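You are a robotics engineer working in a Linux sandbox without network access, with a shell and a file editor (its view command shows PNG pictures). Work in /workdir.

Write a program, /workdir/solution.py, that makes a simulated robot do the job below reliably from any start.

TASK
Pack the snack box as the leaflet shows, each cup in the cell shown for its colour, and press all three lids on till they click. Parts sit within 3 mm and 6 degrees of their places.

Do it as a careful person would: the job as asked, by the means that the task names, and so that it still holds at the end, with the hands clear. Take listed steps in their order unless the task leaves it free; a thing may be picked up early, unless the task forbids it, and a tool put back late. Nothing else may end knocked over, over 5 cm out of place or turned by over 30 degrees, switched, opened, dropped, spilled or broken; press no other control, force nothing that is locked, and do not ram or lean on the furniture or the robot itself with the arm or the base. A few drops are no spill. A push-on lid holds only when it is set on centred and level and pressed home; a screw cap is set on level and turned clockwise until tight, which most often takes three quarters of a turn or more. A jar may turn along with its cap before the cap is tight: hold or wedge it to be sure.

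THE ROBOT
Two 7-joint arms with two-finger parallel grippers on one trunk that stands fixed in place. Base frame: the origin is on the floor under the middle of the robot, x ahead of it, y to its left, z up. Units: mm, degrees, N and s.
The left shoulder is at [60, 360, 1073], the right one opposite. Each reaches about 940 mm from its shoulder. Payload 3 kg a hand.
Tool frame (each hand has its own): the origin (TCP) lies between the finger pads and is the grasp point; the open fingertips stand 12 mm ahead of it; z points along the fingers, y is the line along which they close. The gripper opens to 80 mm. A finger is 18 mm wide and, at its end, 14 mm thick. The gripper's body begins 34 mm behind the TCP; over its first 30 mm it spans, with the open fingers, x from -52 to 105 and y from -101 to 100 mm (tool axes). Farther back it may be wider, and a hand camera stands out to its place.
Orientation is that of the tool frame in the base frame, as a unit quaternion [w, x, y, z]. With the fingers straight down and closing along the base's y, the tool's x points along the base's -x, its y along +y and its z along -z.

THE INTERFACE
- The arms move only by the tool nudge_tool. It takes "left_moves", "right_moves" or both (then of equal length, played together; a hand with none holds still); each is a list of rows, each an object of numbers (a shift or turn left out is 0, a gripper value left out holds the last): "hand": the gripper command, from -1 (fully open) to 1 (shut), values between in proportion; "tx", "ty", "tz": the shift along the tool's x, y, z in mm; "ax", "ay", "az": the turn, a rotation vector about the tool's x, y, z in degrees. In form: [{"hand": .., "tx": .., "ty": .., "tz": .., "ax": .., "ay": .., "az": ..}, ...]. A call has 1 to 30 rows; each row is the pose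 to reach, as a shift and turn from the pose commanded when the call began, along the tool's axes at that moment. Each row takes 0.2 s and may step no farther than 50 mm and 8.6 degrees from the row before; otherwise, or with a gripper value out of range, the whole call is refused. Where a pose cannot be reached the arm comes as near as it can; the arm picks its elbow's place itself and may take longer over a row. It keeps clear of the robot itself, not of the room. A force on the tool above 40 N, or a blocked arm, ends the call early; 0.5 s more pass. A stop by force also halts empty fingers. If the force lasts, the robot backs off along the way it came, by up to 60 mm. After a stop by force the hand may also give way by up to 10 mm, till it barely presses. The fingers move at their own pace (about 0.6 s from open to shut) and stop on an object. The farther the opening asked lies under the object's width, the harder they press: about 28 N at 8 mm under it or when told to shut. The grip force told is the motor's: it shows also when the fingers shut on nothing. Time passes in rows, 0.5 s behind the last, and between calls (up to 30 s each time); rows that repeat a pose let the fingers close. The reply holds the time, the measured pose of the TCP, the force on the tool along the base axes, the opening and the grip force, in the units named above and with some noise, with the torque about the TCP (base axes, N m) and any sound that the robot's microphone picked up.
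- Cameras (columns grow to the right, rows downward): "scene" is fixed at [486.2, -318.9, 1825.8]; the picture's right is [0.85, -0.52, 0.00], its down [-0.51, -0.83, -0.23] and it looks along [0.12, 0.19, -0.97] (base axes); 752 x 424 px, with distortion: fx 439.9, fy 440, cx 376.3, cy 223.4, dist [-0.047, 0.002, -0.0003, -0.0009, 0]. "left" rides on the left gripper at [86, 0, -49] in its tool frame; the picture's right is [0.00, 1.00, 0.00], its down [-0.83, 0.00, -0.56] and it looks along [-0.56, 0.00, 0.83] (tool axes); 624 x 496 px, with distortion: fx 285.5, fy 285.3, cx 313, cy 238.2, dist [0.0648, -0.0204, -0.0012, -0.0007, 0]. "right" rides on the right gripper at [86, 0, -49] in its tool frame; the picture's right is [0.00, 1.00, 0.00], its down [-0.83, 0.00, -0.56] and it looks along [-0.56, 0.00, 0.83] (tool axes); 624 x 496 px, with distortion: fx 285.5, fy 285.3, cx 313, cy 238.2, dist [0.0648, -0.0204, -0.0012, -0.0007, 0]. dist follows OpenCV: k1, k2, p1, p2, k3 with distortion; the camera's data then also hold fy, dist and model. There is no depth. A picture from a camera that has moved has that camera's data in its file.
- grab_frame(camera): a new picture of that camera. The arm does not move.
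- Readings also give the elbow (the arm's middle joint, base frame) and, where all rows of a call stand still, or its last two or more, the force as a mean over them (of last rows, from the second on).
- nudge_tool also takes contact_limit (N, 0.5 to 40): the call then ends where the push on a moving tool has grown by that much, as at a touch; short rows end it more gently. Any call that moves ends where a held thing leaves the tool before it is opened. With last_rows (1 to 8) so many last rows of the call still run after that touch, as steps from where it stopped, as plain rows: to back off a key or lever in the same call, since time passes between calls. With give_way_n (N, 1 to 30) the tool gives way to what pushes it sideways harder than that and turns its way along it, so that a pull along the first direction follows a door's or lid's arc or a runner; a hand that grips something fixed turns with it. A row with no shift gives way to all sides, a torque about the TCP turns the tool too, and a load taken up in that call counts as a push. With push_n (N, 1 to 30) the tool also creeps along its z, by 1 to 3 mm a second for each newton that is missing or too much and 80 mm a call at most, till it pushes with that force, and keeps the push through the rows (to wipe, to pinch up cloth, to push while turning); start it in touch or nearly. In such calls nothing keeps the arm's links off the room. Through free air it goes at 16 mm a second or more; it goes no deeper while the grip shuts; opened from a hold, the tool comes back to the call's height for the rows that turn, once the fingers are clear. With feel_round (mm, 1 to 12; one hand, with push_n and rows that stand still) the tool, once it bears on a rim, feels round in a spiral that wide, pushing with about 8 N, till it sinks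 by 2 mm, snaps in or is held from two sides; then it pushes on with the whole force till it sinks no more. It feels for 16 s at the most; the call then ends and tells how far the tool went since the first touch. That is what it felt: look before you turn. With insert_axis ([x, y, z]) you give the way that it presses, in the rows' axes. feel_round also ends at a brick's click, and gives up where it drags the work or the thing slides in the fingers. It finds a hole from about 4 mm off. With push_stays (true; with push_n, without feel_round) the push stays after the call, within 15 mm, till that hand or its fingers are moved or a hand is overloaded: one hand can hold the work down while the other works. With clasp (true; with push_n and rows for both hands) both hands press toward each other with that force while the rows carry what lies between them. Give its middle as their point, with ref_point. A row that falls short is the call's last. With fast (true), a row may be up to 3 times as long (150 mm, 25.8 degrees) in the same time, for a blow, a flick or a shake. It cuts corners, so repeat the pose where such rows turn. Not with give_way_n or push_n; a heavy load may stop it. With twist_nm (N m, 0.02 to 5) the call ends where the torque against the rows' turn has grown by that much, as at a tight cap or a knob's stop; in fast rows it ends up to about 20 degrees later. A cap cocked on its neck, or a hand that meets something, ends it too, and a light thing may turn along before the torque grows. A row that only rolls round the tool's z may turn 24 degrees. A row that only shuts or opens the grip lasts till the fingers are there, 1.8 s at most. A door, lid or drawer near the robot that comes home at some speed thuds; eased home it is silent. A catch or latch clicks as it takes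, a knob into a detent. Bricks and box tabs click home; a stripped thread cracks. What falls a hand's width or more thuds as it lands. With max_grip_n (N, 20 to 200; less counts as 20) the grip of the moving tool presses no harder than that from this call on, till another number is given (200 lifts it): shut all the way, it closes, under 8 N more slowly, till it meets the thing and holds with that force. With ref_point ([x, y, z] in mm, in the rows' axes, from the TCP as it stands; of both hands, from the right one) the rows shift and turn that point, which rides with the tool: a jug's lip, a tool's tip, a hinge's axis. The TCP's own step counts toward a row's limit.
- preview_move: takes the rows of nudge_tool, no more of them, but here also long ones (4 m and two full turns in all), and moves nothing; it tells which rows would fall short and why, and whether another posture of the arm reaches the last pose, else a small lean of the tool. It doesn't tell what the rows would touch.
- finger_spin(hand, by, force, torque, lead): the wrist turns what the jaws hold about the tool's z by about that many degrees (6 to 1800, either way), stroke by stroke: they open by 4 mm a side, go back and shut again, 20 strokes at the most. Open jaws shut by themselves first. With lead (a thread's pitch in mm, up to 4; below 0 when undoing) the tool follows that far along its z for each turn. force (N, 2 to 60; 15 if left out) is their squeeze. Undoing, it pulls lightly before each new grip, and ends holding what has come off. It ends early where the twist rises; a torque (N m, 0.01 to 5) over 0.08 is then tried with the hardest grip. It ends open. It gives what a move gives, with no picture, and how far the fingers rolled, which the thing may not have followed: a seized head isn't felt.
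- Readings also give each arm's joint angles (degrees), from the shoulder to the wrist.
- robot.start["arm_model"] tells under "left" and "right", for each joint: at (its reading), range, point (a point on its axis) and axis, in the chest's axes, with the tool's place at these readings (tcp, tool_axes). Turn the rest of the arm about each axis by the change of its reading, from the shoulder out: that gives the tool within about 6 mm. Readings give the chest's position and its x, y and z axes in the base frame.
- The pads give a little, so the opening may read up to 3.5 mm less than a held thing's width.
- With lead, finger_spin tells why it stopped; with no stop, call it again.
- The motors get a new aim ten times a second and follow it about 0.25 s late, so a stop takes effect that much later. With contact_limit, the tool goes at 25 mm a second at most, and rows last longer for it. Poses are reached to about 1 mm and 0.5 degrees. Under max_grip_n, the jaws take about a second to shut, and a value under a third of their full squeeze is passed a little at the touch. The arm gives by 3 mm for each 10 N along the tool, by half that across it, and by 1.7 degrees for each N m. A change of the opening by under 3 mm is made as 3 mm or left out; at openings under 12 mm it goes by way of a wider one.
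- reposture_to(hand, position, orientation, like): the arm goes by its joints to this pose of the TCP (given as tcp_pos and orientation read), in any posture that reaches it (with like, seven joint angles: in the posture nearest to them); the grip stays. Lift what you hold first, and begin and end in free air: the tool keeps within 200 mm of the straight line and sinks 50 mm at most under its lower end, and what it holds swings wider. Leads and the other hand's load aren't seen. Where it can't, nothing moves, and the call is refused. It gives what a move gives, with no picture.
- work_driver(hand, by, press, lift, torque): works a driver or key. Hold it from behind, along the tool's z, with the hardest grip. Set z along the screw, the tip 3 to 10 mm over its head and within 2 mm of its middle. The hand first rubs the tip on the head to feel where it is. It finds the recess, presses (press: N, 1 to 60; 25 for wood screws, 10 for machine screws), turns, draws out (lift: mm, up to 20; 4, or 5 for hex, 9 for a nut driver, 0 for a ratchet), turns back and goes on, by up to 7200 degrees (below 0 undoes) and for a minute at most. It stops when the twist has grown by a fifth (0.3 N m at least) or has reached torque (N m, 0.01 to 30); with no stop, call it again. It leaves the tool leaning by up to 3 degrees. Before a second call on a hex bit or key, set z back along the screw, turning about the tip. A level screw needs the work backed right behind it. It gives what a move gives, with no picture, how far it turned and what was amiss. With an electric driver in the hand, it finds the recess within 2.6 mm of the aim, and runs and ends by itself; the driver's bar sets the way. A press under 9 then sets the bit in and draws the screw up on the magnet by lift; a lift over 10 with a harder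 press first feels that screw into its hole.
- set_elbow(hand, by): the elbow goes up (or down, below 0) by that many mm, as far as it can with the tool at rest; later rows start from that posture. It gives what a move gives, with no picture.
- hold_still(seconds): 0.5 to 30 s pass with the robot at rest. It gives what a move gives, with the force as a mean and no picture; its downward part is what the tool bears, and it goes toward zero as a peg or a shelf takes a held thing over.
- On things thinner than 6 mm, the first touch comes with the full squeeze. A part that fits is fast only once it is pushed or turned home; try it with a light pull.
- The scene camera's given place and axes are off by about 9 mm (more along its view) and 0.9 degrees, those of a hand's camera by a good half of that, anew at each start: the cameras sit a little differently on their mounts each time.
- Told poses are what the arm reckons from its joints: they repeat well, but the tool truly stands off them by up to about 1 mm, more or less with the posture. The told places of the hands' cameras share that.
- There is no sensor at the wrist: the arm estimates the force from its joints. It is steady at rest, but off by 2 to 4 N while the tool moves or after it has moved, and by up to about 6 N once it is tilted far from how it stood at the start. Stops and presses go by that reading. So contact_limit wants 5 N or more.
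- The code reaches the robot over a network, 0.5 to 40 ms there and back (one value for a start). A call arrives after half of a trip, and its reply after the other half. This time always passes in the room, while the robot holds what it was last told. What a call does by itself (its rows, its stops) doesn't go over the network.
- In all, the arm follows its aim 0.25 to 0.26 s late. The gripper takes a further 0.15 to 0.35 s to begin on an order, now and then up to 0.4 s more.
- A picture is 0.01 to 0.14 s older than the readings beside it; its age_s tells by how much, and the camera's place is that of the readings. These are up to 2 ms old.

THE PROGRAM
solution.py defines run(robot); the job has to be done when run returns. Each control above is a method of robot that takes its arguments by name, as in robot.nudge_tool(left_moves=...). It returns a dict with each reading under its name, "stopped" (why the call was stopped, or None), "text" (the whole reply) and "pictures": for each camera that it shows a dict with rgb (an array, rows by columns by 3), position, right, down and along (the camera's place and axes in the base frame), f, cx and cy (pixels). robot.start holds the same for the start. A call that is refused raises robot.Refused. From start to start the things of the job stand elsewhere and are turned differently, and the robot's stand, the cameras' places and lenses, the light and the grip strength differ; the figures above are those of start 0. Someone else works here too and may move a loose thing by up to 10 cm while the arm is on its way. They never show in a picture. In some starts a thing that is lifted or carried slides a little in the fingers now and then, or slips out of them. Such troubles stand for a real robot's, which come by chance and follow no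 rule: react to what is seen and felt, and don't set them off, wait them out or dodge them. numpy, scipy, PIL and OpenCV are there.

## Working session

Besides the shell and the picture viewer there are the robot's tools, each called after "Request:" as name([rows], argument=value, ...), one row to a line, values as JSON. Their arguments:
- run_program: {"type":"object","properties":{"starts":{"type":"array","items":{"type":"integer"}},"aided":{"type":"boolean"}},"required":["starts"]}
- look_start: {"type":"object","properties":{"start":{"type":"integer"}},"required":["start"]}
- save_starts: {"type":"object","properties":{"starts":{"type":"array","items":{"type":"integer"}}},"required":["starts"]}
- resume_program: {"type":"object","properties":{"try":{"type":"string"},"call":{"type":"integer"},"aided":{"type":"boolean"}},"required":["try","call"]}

Start 0 reads:
t: 0.0
left_tcp_pos: [518.2, 103.8, 1098.4]
left_orientation: [0.0, 0.001, 1.0, 0.0]
left_contact_force: [0.0, 0.0, 0.0]
left_ft_torque: [0.0, 0.0, 0.0]
left_opening: 79.9
left_gripper_force: 0.0
left_joint angles: [23.4, -5.0, 5.6, 120.3, 0.6, 64.7, 28.7]
left_elbow: [106.0, 330.9, 1395.1]
right_tcp_pos: [467.9, -253.6, 1042.1]
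right_orientation: [0.0, 0.001, 1.0, 0.0]
right_contact_force: [0.0, 0.0, 0.0]
right_ft_torque: [0.0, 0.0, 0.0]
right_opening: 79.9
right_gripper_force: 0.0
right_joint angles: [8.1, -20.0, 6.3, 144.3, 2.7, 55.6, 12.6]
right_elbow: [28.0, -355.2, 1397.9]
chest position: [0.0, -0.1, 1072.8]
chest axes: [[1.0, 0.0, 0.0], [0.0, 1.0, 0.0], [0.0, 0.0, 1.0]]
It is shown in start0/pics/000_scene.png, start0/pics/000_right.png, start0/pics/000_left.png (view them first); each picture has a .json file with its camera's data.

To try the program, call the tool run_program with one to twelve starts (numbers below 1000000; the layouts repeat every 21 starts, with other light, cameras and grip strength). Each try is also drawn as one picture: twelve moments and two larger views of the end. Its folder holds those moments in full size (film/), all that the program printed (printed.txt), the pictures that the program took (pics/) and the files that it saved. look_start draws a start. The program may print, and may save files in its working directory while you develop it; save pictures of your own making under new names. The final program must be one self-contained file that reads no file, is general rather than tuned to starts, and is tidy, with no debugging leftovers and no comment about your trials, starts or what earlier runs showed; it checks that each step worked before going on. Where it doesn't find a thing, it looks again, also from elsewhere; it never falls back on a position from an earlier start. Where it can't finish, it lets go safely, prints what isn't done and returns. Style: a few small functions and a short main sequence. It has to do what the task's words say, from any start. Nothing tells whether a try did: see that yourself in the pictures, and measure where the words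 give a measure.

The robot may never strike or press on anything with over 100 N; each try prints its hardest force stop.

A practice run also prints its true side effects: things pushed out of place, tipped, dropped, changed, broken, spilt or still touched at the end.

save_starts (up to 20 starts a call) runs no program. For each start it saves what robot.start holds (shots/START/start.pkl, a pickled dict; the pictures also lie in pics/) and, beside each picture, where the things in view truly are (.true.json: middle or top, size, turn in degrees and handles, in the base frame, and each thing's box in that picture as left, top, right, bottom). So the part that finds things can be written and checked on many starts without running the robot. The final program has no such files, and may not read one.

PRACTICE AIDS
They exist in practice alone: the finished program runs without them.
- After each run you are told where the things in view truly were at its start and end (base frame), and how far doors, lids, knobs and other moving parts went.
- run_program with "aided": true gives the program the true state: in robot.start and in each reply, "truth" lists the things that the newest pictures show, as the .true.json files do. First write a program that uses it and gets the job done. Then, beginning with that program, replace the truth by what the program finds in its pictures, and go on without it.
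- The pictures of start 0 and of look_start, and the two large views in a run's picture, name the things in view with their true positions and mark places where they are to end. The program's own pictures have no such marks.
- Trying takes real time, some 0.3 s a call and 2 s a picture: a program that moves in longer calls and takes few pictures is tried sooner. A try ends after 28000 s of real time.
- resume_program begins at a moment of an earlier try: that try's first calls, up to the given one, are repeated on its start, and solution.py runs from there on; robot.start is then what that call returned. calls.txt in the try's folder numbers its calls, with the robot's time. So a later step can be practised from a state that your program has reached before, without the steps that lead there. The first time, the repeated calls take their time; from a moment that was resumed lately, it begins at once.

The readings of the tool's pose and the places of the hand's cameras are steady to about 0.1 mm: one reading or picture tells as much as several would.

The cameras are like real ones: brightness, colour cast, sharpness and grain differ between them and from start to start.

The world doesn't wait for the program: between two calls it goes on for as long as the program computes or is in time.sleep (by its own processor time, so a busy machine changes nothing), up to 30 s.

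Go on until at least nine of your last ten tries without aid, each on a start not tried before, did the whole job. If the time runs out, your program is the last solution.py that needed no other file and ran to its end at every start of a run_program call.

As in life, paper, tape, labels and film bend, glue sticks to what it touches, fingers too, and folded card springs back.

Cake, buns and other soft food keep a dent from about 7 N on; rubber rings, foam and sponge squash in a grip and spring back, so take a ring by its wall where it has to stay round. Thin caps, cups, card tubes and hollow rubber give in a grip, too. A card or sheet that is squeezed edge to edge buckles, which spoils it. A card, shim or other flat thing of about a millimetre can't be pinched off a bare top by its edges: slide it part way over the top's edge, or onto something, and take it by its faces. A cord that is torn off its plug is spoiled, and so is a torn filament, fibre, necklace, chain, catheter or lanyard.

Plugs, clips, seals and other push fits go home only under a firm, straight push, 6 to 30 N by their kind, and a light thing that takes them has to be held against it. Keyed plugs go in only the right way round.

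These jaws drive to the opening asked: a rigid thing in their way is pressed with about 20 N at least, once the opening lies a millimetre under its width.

```bash
cd /workdir; ls -laR . | head -50; for f in start0/pics/*.json; do echo $f; cat $f; echo; done; nproc; free -g; python3 -c "import cv2, scipy, numpy; print(cv2.__version__, scipy.__version__, numpy.__version__)"
```

```text
.:
total 16
drwxr-xr-x  4 agent agent 4096 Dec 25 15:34 .
drwxr-xr-x 22 root  root  4096 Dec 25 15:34 ..
drwxr-xr-x  2 agent agent 4096 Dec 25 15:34 pics
drwxr-xr-x  3 agent agent 4096 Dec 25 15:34 start0

./pics:
total 8
drwxr-xr-x 2 agent agent 4096 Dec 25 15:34 .
drwxr-xr-x 4 agent agent 4096 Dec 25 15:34 ..

./start0:
total 12
drwxr-xr-x 3 agent agent 4096 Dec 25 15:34 .
drwxr-xr-x 4 agent agent 4096 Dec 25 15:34 ..
drwxr-xr-x 2 agent agent 4096 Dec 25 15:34 pics

./start0/pics:
total 1348
drwxr-xr-x 2 agent agent   4096 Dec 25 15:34 .
drwxr-xr-x 3 agent agent   4096 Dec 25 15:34 ..
-rw-r--r-- 1 agent agent    275 Jan  1  1970 000_left.json
-rw-r--r-- 1 agent agent 472924 Jan  1  1970 000_left.png
-rw-r--r-- 1 agent agent    271 Jan  1  1970 000_right.json
-rw-r--r-- 1 agent agent 352256 Jan  1  1970 000_right.png
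-rw-r--r-- 1 agent agent    275 Jan  1  1970 000_scene.json
-rw-r--r-- 1 agent agent 529716 Jan  1  1970 000_scene.png
start0/pics/000_left.json
{"position": [432.4, 104.9, 1147.3], "right": [0.0019, 1.0, -0.0008], "down": [0.8276, -0.0012, 0.5613], "along": [0.5613, -0.0017, -0.8276], "f": 285.5, "cx": 313.0, "cy": 238.2, "fy": 285.3, "dist": [0.0648, -0.0204, -0.0012, -0.0007, 0], "model": "radial", "age_s": 0.027}
start0/pics/000_right.json
{"position": [381.5, -252.9, 1090.8], "right": [0.0028, 1.0, 0.0007], "down": [0.8271, -0.0028, 0.562], "along": [0.562, -0.001, -0.8271], "f": 285.5, "cx": 313.0, "cy": 238.2, "fy": 285.3, "dist": [0.0648, -0.0204, -0.0012, -0.0007, 0], "model": "radial", "age_s": 0.02}
start0/pics/000_scene.json
{"position": [486.2, -318.9, 1825.8], "right": [0.8512, -0.5249, 0.0], "down": [-0.5109, -0.8286, -0.2289], "along": [0.1201, 0.1948, -0.9735], "f": 439.9, "cx": 376.3, "cy": 223.4, "fy": 440.0, "dist": [-0.047, 0.002, -0.0003, -0.0009, 0], "model": "radial", "age_s": 0.028}
2
               total        used        free      shared  buff/cache   available
Mem:               3           0           3           0           0           3
Swap:              0           0           0
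4.12.0 1.16.1 2.3.5
```

View /workdir/start0/pics/000_scene.png

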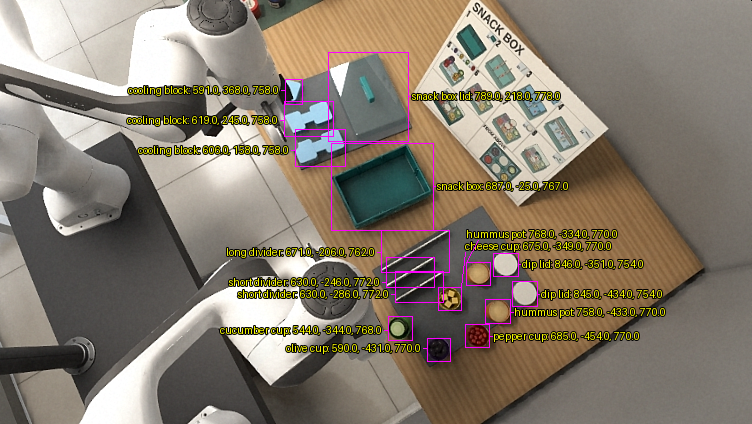

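View /workdir/start0/pics/000_right.png

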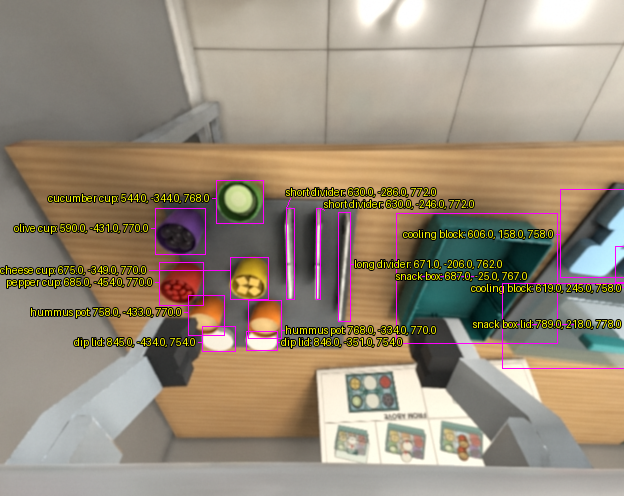

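View /workdir/start0/pics/000_left.png

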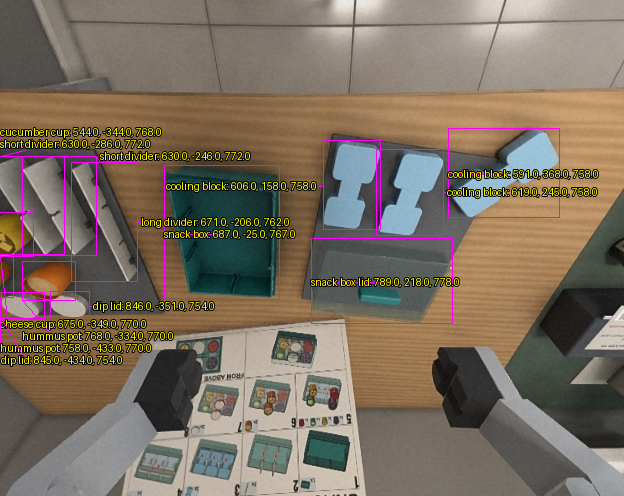

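Request:
save_starts(starts=[0,1,2,3,4,5,6,7,8,9,10,11,12,13,14,15,16,17,18,19])

```text
shots/0: start.pkl, pics/000_scene.true.json, pics/000_right.true.json, pics/000_left.true.json
shots/1: start.pkl, pics/000_scene.true.json, pics/000_right.true.json, pics/000_left.true.json
shots/2: start.pkl, pics/000_scene.true.json, pics/000_right.true.json, pics/000_left.true.json
shots/3: start.pkl, pics/000_scene.true.json, pics/000_right.true.json, pics/000_left.true.json
shots/4: start.pkl, pics/000_scene.true.json, pics/000_right.true.json, pics/000_left.true.json
shots/5: start.pkl, pics/000_scene.true.json, pics/000_right.true.json, pics/000_left.true.json
shots/6: start.pkl, pics/000_scene.true.json, pics/000_right.true.json, pics/000_left.true.json
shots/7: start.pkl, pics/000_scene.true.json, pics/000_right.true.json, pics/000_left.true.json
shots/8: start.pkl, pics/000_scene.true.json, pics/000_right.true.json, pics/000_left.true.json
shots/9: start.pkl, pics/000_scene.true.json, pics/000_right.true.json, pics/000_left.true.json
shots/10: start.pkl, pics/000_scene.true.json, pics/000_right.true.json, pics/000_left.true.json
shots/11: start.pkl, pics/000_scene.true.json, pics/000_right.true.json, pics/000_left.true.json
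shots/12: start.pkl, pics/000_scene.true.json, pics/000_right.true.json, pics/000_left.true.json
shots/13: start.pkl, pics/000_scene.true.json, pics/000_right.true.json, pics/000_left.true.json
shots/14: start.pkl, pics/000_scene.true.json, pics/000_right.true.json, pics/000_left.true.json
shots/15: start.pkl, pics/000_scene.true.json, pics/000_right.true.json, pics/000_left.true.json
shots/16: start.pkl, pics/000_scene.true.json, pics/000_right.true.json, pics/000_left.true.json
shots/17: start.pkl, pics/000_scene.true.json, pics/000_right.true.json, pics/000_left.true.json
shots/18: start.pkl, pics/000_scene.true.json, pics/000_right.true.json, pics/000_left.true.json
shots/19: start.pkl, pics/000_scene.true.json, pics/000_right.true.json, pics/000_left.true.json
```

Request:
look_start(start=1)

```text
t: 0.0
left_tcp_pos: [516.0, 187.2, 1008.1]
left_orientation: [0.0, 0.0, 1.0, 0.0]
left_contact_force: [0.0, 0.0, 0.0]
left_ft_torque: [0.0, 0.0, 0.0]
left_opening: 80.0
left_gripper_force: 0.1
left_joint angles: [15.7, -5.7, 5.1, 135.2, 0.6, 50.5, 20.3]
left_elbow: [107.0, 339.0, 1395.7]
right_tcp_pos: [527.0, -251.8, 1063.3]
right_orientation: [0.0, -0.001, 1.0, -0.001]
right_contact_force: [0.0, 0.0, 0.0]
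right_ft_torque: [0.0, 0.0, 0.0]
right_opening: 80.0
right_gripper_force: 0.0
right_joint angles: [7.8, -11.1, 5.1, 132.3, 1.0, 58.8, 12.2]
right_elbow: [79.1, -349.9, 1398.9]
chest position: [0.1, -0.1, 1073.1]
chest axes: [[1.0, 0.0, 0.0], [0.0, 1.0, 0.0], [0.0, 0.0, 1.0]]
pictures: runs/002_start1/pics/000_scene.png, runs/002_start1/pics/000_right.png, runs/002_start1/pics/000_left.png
```

```bash
cd /workdir; ls shots/0 shots/0/pics; cat shots/0/pics/000_scene.true.json | python3 -m json.tool --compact | head -c 6000; echo; python3 -c "
import pickle
s=pickle.load(open('shots/0/start.pkl','rb'))
for k,v in s.items():
    if k=='pictures':
        for c,p in v.items(): print(c,{a:(b if a!='rgb' else b.shape) for a,b in p.items()})
    else: print(k,v)
"
```

```text
shots/0:
pics
start.pkl

shots/0/pics:
000_left.json
000_left.png
000_left.true.json
000_right.json
000_right.png
000_right.true.json
000_scene.json
000_scene.png
000_scene.true.json
{"time_s":0.0,"things":[{"name":"snack box","centre":[687.0,-25.0,767.0],"size":[214.0,148.0,54.0],"yaw":174.0,"tilt":0,"foot_top_z":[740.0,794.0],"box":[331,143,433,230]},{"name":"cooling block","centre":[591.0,368.0,758.0],"size":[58.0,126.0,20.0],"yaw":-136.0,"tilt":0,"foot_top_z":[748.0,768.0],"box":[285,79,302,104]},{"name":"cooling block","centre":[619.0,245.0,758.0],"size":[58.0,126.0,20.0],"yaw":-99.0,"tilt":0,"foot_top_z":[748.0,768.0],"box":[284,101,333,136]},{"name":"cooling block","centre":[606.0,158.0,758.0],"size":[58.0,126.0,20.0],"yaw":-99.0,"tilt":0,"foot_top_z":[748.0,768.0],"box":[295,129,345,166]},{"name":"short divider","centre":[630.0,-246.0,772.0],"size":[130.0,3.0,48.0],"yaw":-1.0,"tilt":0,"foot_top_z":[748.0,796.0],"box":[386,257,434,287]},{"name":"short divider","centre":[630.0,-286.0,772.0],"size":[130.0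,3.0,48.0],"yaw":-1.0,"tilt":0,"foot_top_z":[748.0,796.0],"box":[395,271,443,302]},{"name":"long divider","centre":[671.0,-206.0,762.0],"size":[196.0,3.0,28.0],"yaw":-1.0,"tilt":0,"foot_top_z":[748.0,775.0],"box":[381,230,449,272]},{"name":"pepper cup","centre":[685.0,-454.0,770.0],"size":[52.0,52.0,44.0],"yaw":17.0,"tilt":0,"foot_top_z":[748.0,792.0],"box":[465,324,489,347]},{"name":"cucumber cup","centre":[544.0,-344.0,768.0],"size":[52.0,52.0,44.0],"yaw":-172.0,"tilt":19,"foot_top_z":[738.0,798.0],"box":[388,316,412,340]},{"name":"cheese cup","centre":[675.0,-349.0,770.0],"size":[52.0,52.0,44.0],"yaw":-91.0,"tilt":0,"foot_top_z":[748.0,792.0],"box":[438,287,461,310]},{"name":"olive cup","centre":[590.0,-431.0,770.0],"size":[52.0,52.0,44.0],"yaw":-91.0,"tilt":0,"foot_top_z":[748.0,792.0],"box":[427,338,450,361]},{"name":"hummus pot","centre":[768.0,-334.0,770.0],"size":[52.0,52.0,44.0],"yaw":-94.0,"tilt":0,"foot_top_z":[748.0,792.0],"box":[466,262,490,285]},{"name":"hummus pot","centre":[758.0,-433.0,770.0],"size":[52.0,52.0,44.0],"yaw":-91.0,"tilt":0,"foot_top_z":[748.0,792.0],"box":[485,299,510,323]},{"name":"dip lid","centre":[846.0,-351.0,754.0],"size":[58.0,58.0,12.0],"yaw":-91.0,"tilt":0,"foot_top_z":[748.0,760.0],"box":[493,253,518,276]},{"name":"dip lid","centre":[845.0,-434.0,754.0],"size":[58.0,58.0,12.0],"yaw":-91.0,"tilt":0,"foot_top_z":[748.0,760.0],"box":[512,281,537,306]},{"name":"snack box lid","centre":[789.0,218.0,778.0],"size":[213.0,147.0,60.0],"yaw":-99.0,"tilt":0,"foot_top_z":[748.0,808.0],"box":[328,52,408,141]}]}

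stopped None
text t: 0.0
left_tcp_pos: [518.2, 103.8, 1098.4]
left_orientation: [0.0, 0.001, 1.0, 0.0]
left_contact_force: [0.0, 0.0, 0.0]
left_ft_torque: [0.0, 0.0, 0.0]
left_opening: 79.9
left_gripper_force: 0.0
left_joint angles: [23.4, -5.0, 5.6, 120.3, 0.6, 64.7, 28.7]
left_elbow: [106.0, 330.9, 1395.1]
right_tcp_pos: [467.9, -253.6, 1042.1]
right_orientation: [0.0, 0.001, 1.0, 0.0]
right_contact_force: [0.0, 0.0, 0.0]
right_ft_torque: [0.0, 0.0, 0.0]
right_opening: 79.9
right_gripper_force: 0.0
right_joint angles: [8.1, -20.0, 6.3, 144.3, 2.7, 55.6, 12.6]
right_elbow: [28.0, -355.2, 1397.9]
chest position: [0.0, -0.1, 1072.8]
chest axes: [[1.0, 0.0, 0.0], [0.0, 1.0, 0.0], [0.0, 0.0, 1.0]]
t 0.0
left_tcp_pos [518.2, 103.8, 1098.4]
left_orientation [0.0, 0.001, 1.0, 0.0]
left_contact_force [0.0, 0.0, 0.0]
left_ft_torque [0.0, 0.0, 0.0]
left_opening 79.9
left_gripper_force 0.0
left_joint angles [23.4, -5.0, 5.6, 120.3, 0.6, 64.7, 28.7]
left_elbow [106.0, 330.9, 1395.1]
right_tcp_pos [467.9, -253.6, 1042.1]
right_orientation [0.0, 0.001, 1.0, 0.0]
right_contact_force [0.0, 0.0, 0.0]
right_ft_torque [0.0, 0.0, 0.0]
right_opening 79.9
right_gripper_force 0.0
right_joint angles [8.1, -20.0, 6.3, 144.3, 2.7, 55.6, 12.6]
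right_elbow [28.0, -355.2, 1397.9]
chest position [0.0, -0.1, 1072.8]
chest axes [[1.0, 0.0, 0.0], [0.0, 1.0, 0.0], [0.0, 0.0, 1.0]]
scene {'position': array([ 486.2, -318.9, 1825.8]), 'right': array([ 0.8512, -0.5249,  0.    ]), 'down': array([-0.5109, -0.8286, -0.2289]), 'along': array([ 0.1201,  0.1948, -0.9735]), 'f': 439.9, 'cx': 376.3, 'cy': 223.4, 'fy': 440.0, 'dist': array([-0.047 ,  0.002 , -0.0003, -0.0009,  0.    ]), 'model': 'radial', 'age_s': 0.028, 'rgb': (424, 752, 3)}
right {'position': array([ 381.5, -252.9, 1090.8]), 'right': array([2.8e-03, 1.0e+00, 7.0e-04]), 'down': array([ 0.8271, -0.0028,  0.562 ]), 'along': array([ 0.562 , -0.001 , -0.8271]), 'f': 285.5, 'cx': 313.0, 'cy': 238.2, 'fy': 285.3, 'dist': array([ 0.0648, -0.0204, -0.0012, -0.0007,  0.    ]), 'model': 'radial', 'age_s': 0.02, 'rgb': (496, 624, 3)}
left {'position': array([ 432.4,  104.9, 1147.3]), 'right': array([ 1.9e-03,  1.0e+00, -8.0e-04]), 'down': array([ 0.8276, -0.0012,  0.5613]), 'along': array([ 0.5613, -0.0017, -0.8276]), 'f': 285.5, 'cx': 313.0, 'cy': 238.2, 'fy': 285.3, 'dist': array([ 0.0648, -0.0204, -0.0012, -0.0007,  0.    ]), 'model': 'radial', 'age_s': 0.027, 'rgb': (496, 624, 3)}
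arm_model {'left': {'at': [23.38, -5.04, 5.64, 120.29, 0.61, 64.73, 28.66], 'range': [[-164.0, 164.0], [-99.0, 99.0], [-164.0, 164.0], [6.0, 174.0], [-164.0, 164.0], [-33.0, 179.0], [-209.0, 119.0]], 'point': [[60.0, 360.0, 0.0], [60.0, 360.0, 0.0], [34.5, 371.0, 314.8], [106.4, 331.1, 322.0], [441.3, 146.4, 232.6], [441.3, 146.4, 232.6], [518.4, 104.0, 125.6]], 'axis': [[0.0, 0.0, -1.0], [0.3968, 0.9179, 0.0], [0.0806, -0.0348, -0.9961], [0.4847, 0.8746, 0.0086], [-0.7927, 0.4351, 0.427], [0.4807, 0.8769, -0.0011], [0.0007, 0.0009, 1.0]], 'slides': [False, False, False, False, False, False, False], 'tcp': [518.3, 103.9, 25.6], 'tool_axes': [[-1.0, 0.0013, 0.0007], [0.0013, 1.0, -0.0009], [-0.0007, -0.0009, -1.0]]}, 'right': {'at': [8.07, -20.0, 6.32, 144.29, 2.67, 55.61, 12.63], 'range': [[-164.0, 164.0], [-99.0, 99.0], [-164.0, 164.0], [6.0, 174.0], [-164.0, 164.0], [-33.0, 179.0], [-209.0, 119.0]], 'point': [[60.0, -360.0, 0.0], [60.0, -360.0, 0.0], [-47.0, -375.2, 296.9], [28.0, -355.4, 325.0], [382.0, -272.8, 176.2], [382.0, -272.8, 176.2], [467.9, -253.7, 69.2]], 'axis': [[0.0, 0.0, 1.0], [-0.1404, 0.9901, 0.0], [-0.3386, -0.048, 0.9397], [-0.2419, 0.9696, -0.0376], [0.8057, 0.1791, -0.5646], [-0.2165, 0.9763, 0.0008], [0.0001, 0.0008, -1.0]], 'slides': [False, False, False, False, False, False, False], 'tcp': [467.9, -253.6, -30.8], 'tool_axes': [[-1.0, 0.0023, -0.0001], [0.0023, 1.0, 0.0008], [0.0001, 0.0008, -1.0]]}}
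```

View /workdir/runs/002_start1/pics/000_scene.png

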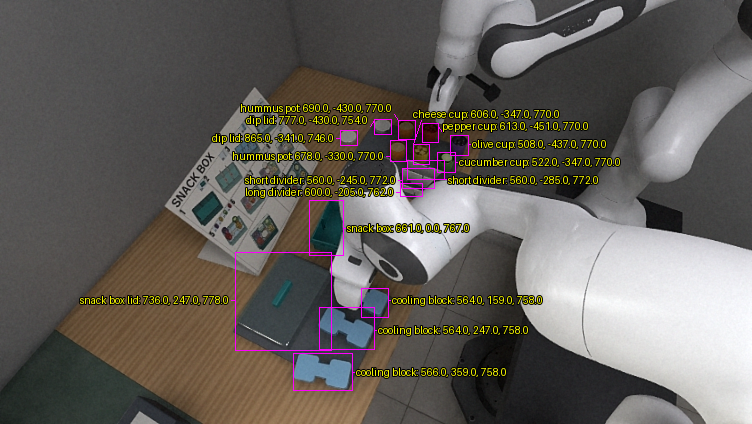

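```bash
cd /workdir; mkdir -p tmp; cat > mont.py <<'E'
import pickle,cv2,numpy as np
for cam,(nc,per) in {'scene':(2,6),'left':(3,6),'right':(3,6)}.items():
    ims=[]
    for i in range(20):
        s=pickle.load(open(f'shots/{i}/start.pkl','rb'))
        im=s['pictures'][cam]['rgb'][:,:,::-1].copy()
        cv2.putText(im,str(i),(5,25),0,0.9,(0,255,255),2)
        ims.append(im)
    for k in range(0,20,per):
        g=ims[k:k+per]
        while len(g)%nc: g.append(g[0]*0)
        cv2.imwrite(f'tmp/m_{cam}_{k}.jpg',np.vstack([np.hstack(g[j:j+nc]) for j in range(0,len(g),nc)]),[1,90])
E
python3 mont.py; python3 - <<'E'
import json,pickle
for i in range(20):
    T={}
    for c in ['scene','left','right']:
        for t in json.load(open(f'/workdir/shots/{i}/pics/000_{c}.true.json'))['things']:
            T[(t['name'],tuple(t['centre']))]=t
    s=pickle.load(open(f'/workdir/shots/{i}/start.pkl','rb'))
    print(i,len(T),s['left_tcp_pos'],s['right_tcp_pos'],s['chest position'],s['pictures']['scene']['position'], s['pictures']['left']['f'],s['pictures']['left']['rgb'].shape)
    print('   '+'; '.join(f"{''.join(w[:3] for w in k[0].split())} {t['centre'][0]:.0f},{t['centre'][1]:.0f},{t['foot_top_z'][0]:.0f} y{t['yaw']:.0f}"+(f" T{t['tilt']}" if t['tilt'] else '') for k,t in sorted(T.items())))
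E
```

```text
0 16 [518.2, 103.8, 1098.4] [467.9, -253.6, 1042.1] [0.0, -0.1, 1072.8] [ 486.2 -318.9 1825.8] 285.5 (496, 624, 3)
   checup 675,-349,748 y-91; cooblo 591,368,748 y-136; cooblo 606,158,748 y-99; cooblo 619,245,748 y-99; cuccup 544,-344,738 y-172 T19; diplid 845,-434,748 y-91; diplid 846,-351,748 y-91; humpot 758,-433,748 y-91; humpot 768,-334,748 y-94; londiv 671,-206,748 y-1; olicup 590,-431,748 y-91; pepcup 685,-454,748 y17; shodiv 630,-286,748 y-1; shodiv 630,-246,748 y-1; snabox 687,-25,740 y174; snaboxlid 789,218,748 y-99
1 16 [516.0, 187.2, 1008.1] [527.0, -251.8, 1063.3] [0.1, -0.1, 1073.1] [ 359.   473.4 1656.2] 285.5 (496, 624, 3)
   checup 606,-347,748 y-90; cooblo 564,159,748 y-90; cooblo 564,247,748 y-90; cooblo 566,359,748 y-75; cuccup 522,-347,748 y-90; diplid 777,-430,748 y-90; diplid 865,-341,740 y-58; humpot 678,-330,748 y-6; humpot 690,-430,748 y-90; londiv 600,-205,748 y0; olicup 508,-437,748 y-25; pepcup 613,-451,748 y-40; shodiv 560,-285,748 y0; shodiv 560,-245,748 y0; snabox 661,0,740 y8; snaboxlid 736,247,748 y-90
2 16 [494.8, 274.4, 1043.4] [544.5, -165.2, 1032.5] [-0.0, -0.2, 1073.1] [ 548.6  823.1 1533.6] 285.5 (496, 624, 3)
   checup 606,-247,748 y-90; cooblo 562,459,748 y-59; cooblo 568,353,748 y-90; cooblo 569,265,748 y-90; cuccup 705,-149,748 y-2; diplid 826,-350,738 y99 T10; diplid 889,-263,740 y10; humpot 674,-223,748 y91; humpot 690,-330,748 y-90; londiv 600,-105,748 y0; olicup 467,-257,737 y-121 T13; pepcup 606,-330,748 y-90; shodiv 560,-185,748 y0; shodiv 560,-145,748 y0; snabox 662,85,740 y-101; snaboxlid 750,355,748 y84
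3 16 [530.4, 166.3, 1096.0] [569.7, -175.5, 1049.3] [0.1, -0.1, 1072.9] [ 101.6  864.9 1250.5] 285.5 (496, 624, 3)
   checup 493,-266,748 y-86; cooblo 391,221,740 y-13 T6; cooblo 453,355,748 y-90; cooblo 453,443,748 y-90; cuccup 409,-272,748 y-86; diplid 669,-338,748 y-86; diplid 709,-256,738 y169 T13; humpot 564,-192,748 y-98; humpot 572,-294,748 y-130; londiv 477,-125,748 y4; olicup 414,-355,748 y-86; pepcup 498,-349,748 y-86; shodiv 440,-168,748 y4; shodiv 443,-207,748 y4; snabox 604,59,740 y-179; snaboxlid 625,355,748 y-90
4 16 [611.3, 306.9, 1010.4] [571.9, -286.2, 1096.1] [0.1, 0.1, 1073.0] [ 235.7  373.2 2109.6] 285.5 (496, 624, 3)
   checup 592,-249,748 y-89; cooblo 522,455,748 y-87; cooblo 550,270,748 y-92; cooblo 553,358,748 y-92; cuccup 659,-171,748 y-179; diplid 760,-226,748 y53; diplid 765,-329,748 y-89; humpot 676,-247,748 y-89; humpot 684,-348,748 y55; londiv 584,-107,748 y1; olicup 510,-333,748 y-89; pepcup 594,-332,748 y-89; shodiv 545,-187,748 y1; shodiv 545,-147,748 y1; snabox 639,77,740 y-72; snaboxlid 725,352,748 y-92
5 16 [520.3, 176.7, 1005.9] [547.9, -162.7, 1023.1] [-0.0, -0.1, 1072.9] [ 517.7  380.  1801.1] 285.5 (496, 624, 3)
   checup 780,-269,748 y31; cooblo 652,287,748 y-97; cooblo 663,374,748 y-97; cooblo 673,461,748 y-97; cuccup 585,-252,748 y-140; diplid 872,-346,748 y-90; diplid 876,-37,740 y110; humpot 778,-174,748 y-68; humpot 784,-346,748 y-90; londiv 693,-122,748 y0; olicup 616,-347,748 y-90; pepcup 700,-347,748 y-90; shodiv 653,-162,748 y0; shodiv 654,-202,748 y0; snabox 722,107,740 y178; snaboxlid 833,353,748 y-97
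6 16 [512.8, 190.6, 1033.6] [612.3, -322.7, 1065.5] [0.0, -0.2, 1073.0] [ 565.2  285.8 1789. ] 285.5 (496, 624, 3)
   checup 791,-269,748 y143; cooblo 645,348,748 y80; cooblo 653,255,748 y-90; cooblo 665,151,748 y-59; cuccup 596,-351,748 y79; diplid 785,-428,748 y-169; diplid 871,-414,748 y101; humpot 705,-354,748 y-115; humpot 785,-351,748 y-91; londiv 698,-207,748 y-1; olicup 615,-431,748 y-91; pepcup 699,-433,748 y-91; shodiv 656,-287,748 y-1; shodiv 657,-247,748 y-1; snabox 805,-49,740 y17; snaboxlid 825,255,748 y-90
7 16 [506.9, 181.6, 1059.8] [568.9, -306.4, 1047.7] [0.0, -0.0, 1073.0] [ 654.3  546.1 1652.8] 285.5 (496, 624, 3)
   checup 706,-347,748 y-90; cooblo 608,254,748 y-86; cooblo 644,336,748 y-87; cooblo 667,125,747 y-178 T1; cuccup 622,-347,748 y-90; diplid 926,-434,739 y176 T12; diplid 937,-333,738 y120 T9; humpot 802,-324,748 y-165; humpot 821,-438,748 y-159; londiv 700,-205,748 y0; olicup 595,-433,748 y-34; pepcup 706,-430,748 y-90; shodiv 660,-285,748 y0; shodiv 660,-245,748 y0; snabox 732,-69,740 y-166; snaboxlid 821,258,748 y-87
8 16 [614.7, 213.9, 993.3] [551.4, -348.7, 1054.8] [-0.1, 0.1, 1073.1] [ 311.2  224.5 2160.2] 285.5 (496, 624, 3)
   checup 656,-297,748 y-90; cooblo 585,173,748 y45; cooblo 585,388,748 y-114; cooblo 601,292,748 y-90; cuccup 521,-300,738 y-6 T16; diplid 827,-380,748 y-90; diplid 862,-303,748 y-179; humpot 740,-380,748 y-90; humpot 740,-297,748 y-90; londiv 650,-155,748 y0; olicup 770,-208,748 y-130; pepcup 629,-395,748 y118; shodiv 610,-235,748 y0; shodiv 610,-195,748 y0; snabox 716,8,740 y6; snaboxlid 773,292,748 y-90
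9 16 [539.6, 166.4, 1006.1] [528.8, -390.5, 1011.5] [-0.0, -0.1, 1072.9] [ 220.8  222.5 2223.7] 285.5 (496, 624, 3)
   checup 666,-362,748 y-179; cooblo 496,137,747 y-11 T1; cooblo 508,372,748 y-23; cooblo 553,255,748 y-90; cuccup 522,-347,748 y-90; diplid 814,-344,748 y-98; diplid 824,-453,740 y-30 T9; humpot 702,-260,748 y-19; humpot 746,-426,748 y90; londiv 600,-205,748 y0; olicup 501,-450,748 y-47; pepcup 643,-444,748 y138; shodiv 560,-285,748 y0; shodiv 560,-245,748 y0; snabox 677,-29,740 y-56; snaboxlid 725,255,748 y-90
10 16 [538.0, 172.2, 1081.4] [479.5, -211.0, 1098.3] [-0.1, -0.1, 1072.9] [ 402.1  292.1 1804. ] 285.5 (496, 624, 3)
   checup 606,-265,748 y-88; cooblo 569,422,748 y-89; cooblo 570,334,748 y-89; cooblo 571,246,748 y-89; cuccup 522,-268,748 y-88; diplid 778,-259,748 y-88; diplid 781,-342,748 y-88; humpot 693,-345,748 y-88; humpot 702,-273,748 y-179; londiv 595,-124,748 y2; olicup 480,-351,735 y57 T21; pepcup 592,-351,748 y11; shodiv 557,-165,748 y2; shodiv 558,-205,748 y2; snabox 674,59,740 y-96; snaboxlid 742,336,748 y-89
11 16 [597.1, 267.3, 996.6] [595.1, -218.0, 1072.4] [-0.0, -0.2, 1073.1] [-118.6 1011.7 1341.1] 285.5 (496, 624, 3)
   checup 666,-250,748 y-89; cooblo 616,256,748 y-95; cooblo 623,344,748 y-95; cooblo 630,432,748 y-95; cuccup 582,-252,748 y-89; diplid 832,-232,748 y61; diplid 875,-337,738 y4 T13; humpot 750,-248,748 y-89; humpot 752,-331,748 y-89; londiv 656,-109,748 y1; olicup 584,-335,748 y-89; pepcup 668,-333,748 y-89; shodiv 617,-150,748 y1; shodiv 618,-190,748 y1; snabox 702,63,740 y82; snaboxlid 795,330,748 y-95
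12 16 [484.0, 229.7, 1007.7] [487.8, -297.3, 1005.1] [0.1, -0.1, 1073.0] [ 259.4  131.9 1832.9] 285.5 (496, 624, 3)
   checup 528,-213,748 y-70; cooblo 421,220,748 y-90; cooblo 421,308,748 y-90; cooblo 421,396,748 y-90; cuccup 364,-288,748 y-85; diplid 646,-398,737 y-101 T14; diplid 663,-297,748 y-12; humpot 527,-307,748 y167; humpot 540,-380,748 y-90; londiv 450,-155,748 y0; olicup 357,-395,748 y-28; pepcup 461,-399,748 y-55; shodiv 410,-235,748 y0; shodiv 410,-195,748 y0; snabox 518,10,740 y111; snaboxlid 593,307,748 y-90
13 16 [636.6, 159.3, 1005.1] [594.1, -305.0, 1097.7] [0.0, 0.1, 1072.9] [ 442.6  330.3 2118.3] 285.5 (496, 624, 3)
   checup 707,-366,748 y-88; cooblo 656,335,748 y-89; cooblo 659,247,748 y-89; cooblo 661,159,748 y-89; cuccup 608,-368,748 y-88; diplid 854,-469,748 y16; diplid 901,-338,740 y-178 T16; humpot 694,-448,748 y104; humpot 778,-446,748 y-88; londiv 681,-224,748 y2; olicup 610,-451,748 y-88; pepcup 784,-280,748 y-73; shodiv 643,-265,748 y2; shodiv 644,-305,748 y2; snabox 719,-65,740 y-12; snaboxlid 831,251,748 y-89
14 16 [479.7, 234.4, 1064.3] [491.3, -213.7, 1068.3] [-0.2, -0.0, 1073.2] [ 487.   -82.4 1858.7] 285.5 (496, 624, 3)
   checup 655,-255,748 y-92; cooblo 599,283,748 y-99; cooblo 612,370,748 y-99; cooblo 624,447,748 y-96; cuccup 571,-252,748 y-92; diplid 826,-261,748 y-92; diplid 836,-347,748 y-118; humpot 689,-338,748 y180; humpot 739,-258,748 y-92; londiv 654,-113,748 y-2; olicup 581,-354,748 y-108; pepcup 741,-177,748 y38; shodiv 611,-191,748 y-2; shodiv 612,-151,748 y-2; snabox 672,52,740 y-72; snaboxlid 782,344,748 y-99
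15 16 [588.7, 282.4, 1094.6] [469.5, -231.9, 1074.3] [0.0, 0.0, 1073.0] [ 322.7   49.6 1845.9] 285.5 (496, 624, 3)
   checup 606,-247,748 y-90; cooblo 535,450,748 y50; cooblo 563,344,748 y-86; cooblo 569,256,748 y-86; cuccup 689,-162,748 y27; diplid 771,-344,748 y-117; diplid 796,-224,748 y-124; humpot 496,-239,748 y-81; humpot 681,-319,748 y88; londiv 600,-105,748 y0; olicup 522,-330,748 y-90; pepcup 606,-330,748 y-90; shodiv 560,-185,748 y0; shodiv 560,-145,748 y0; snabox 681,78,740 y-153; snaboxlid 734,356,748 y-86
16 16 [632.7, 205.5, 1093.6] [599.1, -248.5, 1067.1] [-0.1, 0.1, 1073.0] [ 331.6  416.2 2161.6] 285.5 (496, 624, 3)
   checup 652,-311,748 y-1; cooblo 515,205,748 y-126; cooblo 565,314,748 y-93; cooblo 573,424,748 y154; cuccup 503,-315,748 y-87; diplid 758,-303,748 y-87; diplid 762,-386,748 y-87; humpot 664,-230,748 y14; humpot 675,-390,748 y-87; londiv 575,-169,748 y3; olicup 507,-398,748 y-87; pepcup 591,-394,748 y-87; shodiv 536,-211,748 y3; shodiv 538,-251,748 y3; snabox 636,24,740 y168; snaboxlid 737,306,748 y-93
17 16 [567.8, 221.2, 1094.2] [564.6, -199.2, 1042.1] [0.1, 0.1, 1073.1] [ 191.3  673.2 1435.6] 285.5 (496, 624, 3)
   checup 646,-311,748 y-87; cooblo 544,180,740 y18 T14; cooblo 618,310,748 y-90; cooblo 619,398,748 y-90; cuccup 562,-316,748 y-87; diplid 778,-400,748 y-26; diplid 847,-292,748 y-34; humpot 721,-226,748 y-99; humpot 729,-306,748 y-87; londiv 631,-169,748 y3; olicup 551,-396,748 y17; pepcup 676,-396,748 y-3; shodiv 594,-212,748 y3; shodiv 596,-252,748 y3; snabox 771,31,740 y26; snaboxlid 790,309,748 y-90
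18 16 [598.2, 174.9, 995.9] [585.3, -365.6, 1010.9] [0.1, 0.0, 1072.9] [  87.   -78.6 1823.3] 285.5 (496, 624, 3)
   checup 569,-207,748 y-65; cooblo 413,393,748 y-26; cooblo 418,280,748 y-82; cooblo 430,193,748 y-82; cuccup 380,-304,748 y-88; diplid 662,-405,738 y-174 T12; diplid 662,-270,748 y-109; humpot 469,-310,748 y-152; humpot 550,-382,748 y-88; londiv 454,-160,748 y2; olicup 356,-396,748 y-97; pepcup 466,-385,748 y-88; shodiv 415,-201,748 y2; shodiv 416,-241,748 y2; snabox 480,4,740 y-143; snaboxlid 588,304,748 y-82
19 16 [559.7, 222.6, 1097.2] [511.3, -225.5, 1045.6] [-0.1, -0.0, 1072.8] [ 538.4  244.  1848.7] 285.5 (496, 624, 3)
   checup 706,-247,748 y-90; cooblo 640,240,748 y-77; cooblo 664,342,748 y-92; cooblo 667,430,748 y-92; cuccup 622,-247,748 y-90; diplid 899,-335,748 y70; diplid 918,-245,737 y66 T15; humpot 790,-330,748 y-90; humpot 790,-247,748 y-90; londiv 700,-105,748 y0; olicup 570,-346,737 y19 T15; pepcup 706,-330,748 y-90; shodiv 660,-185,748 y0; shodiv 660,-145,748 y0; snabox 811,60,740 y-97; snaboxlid 836,336,748 y-92
```

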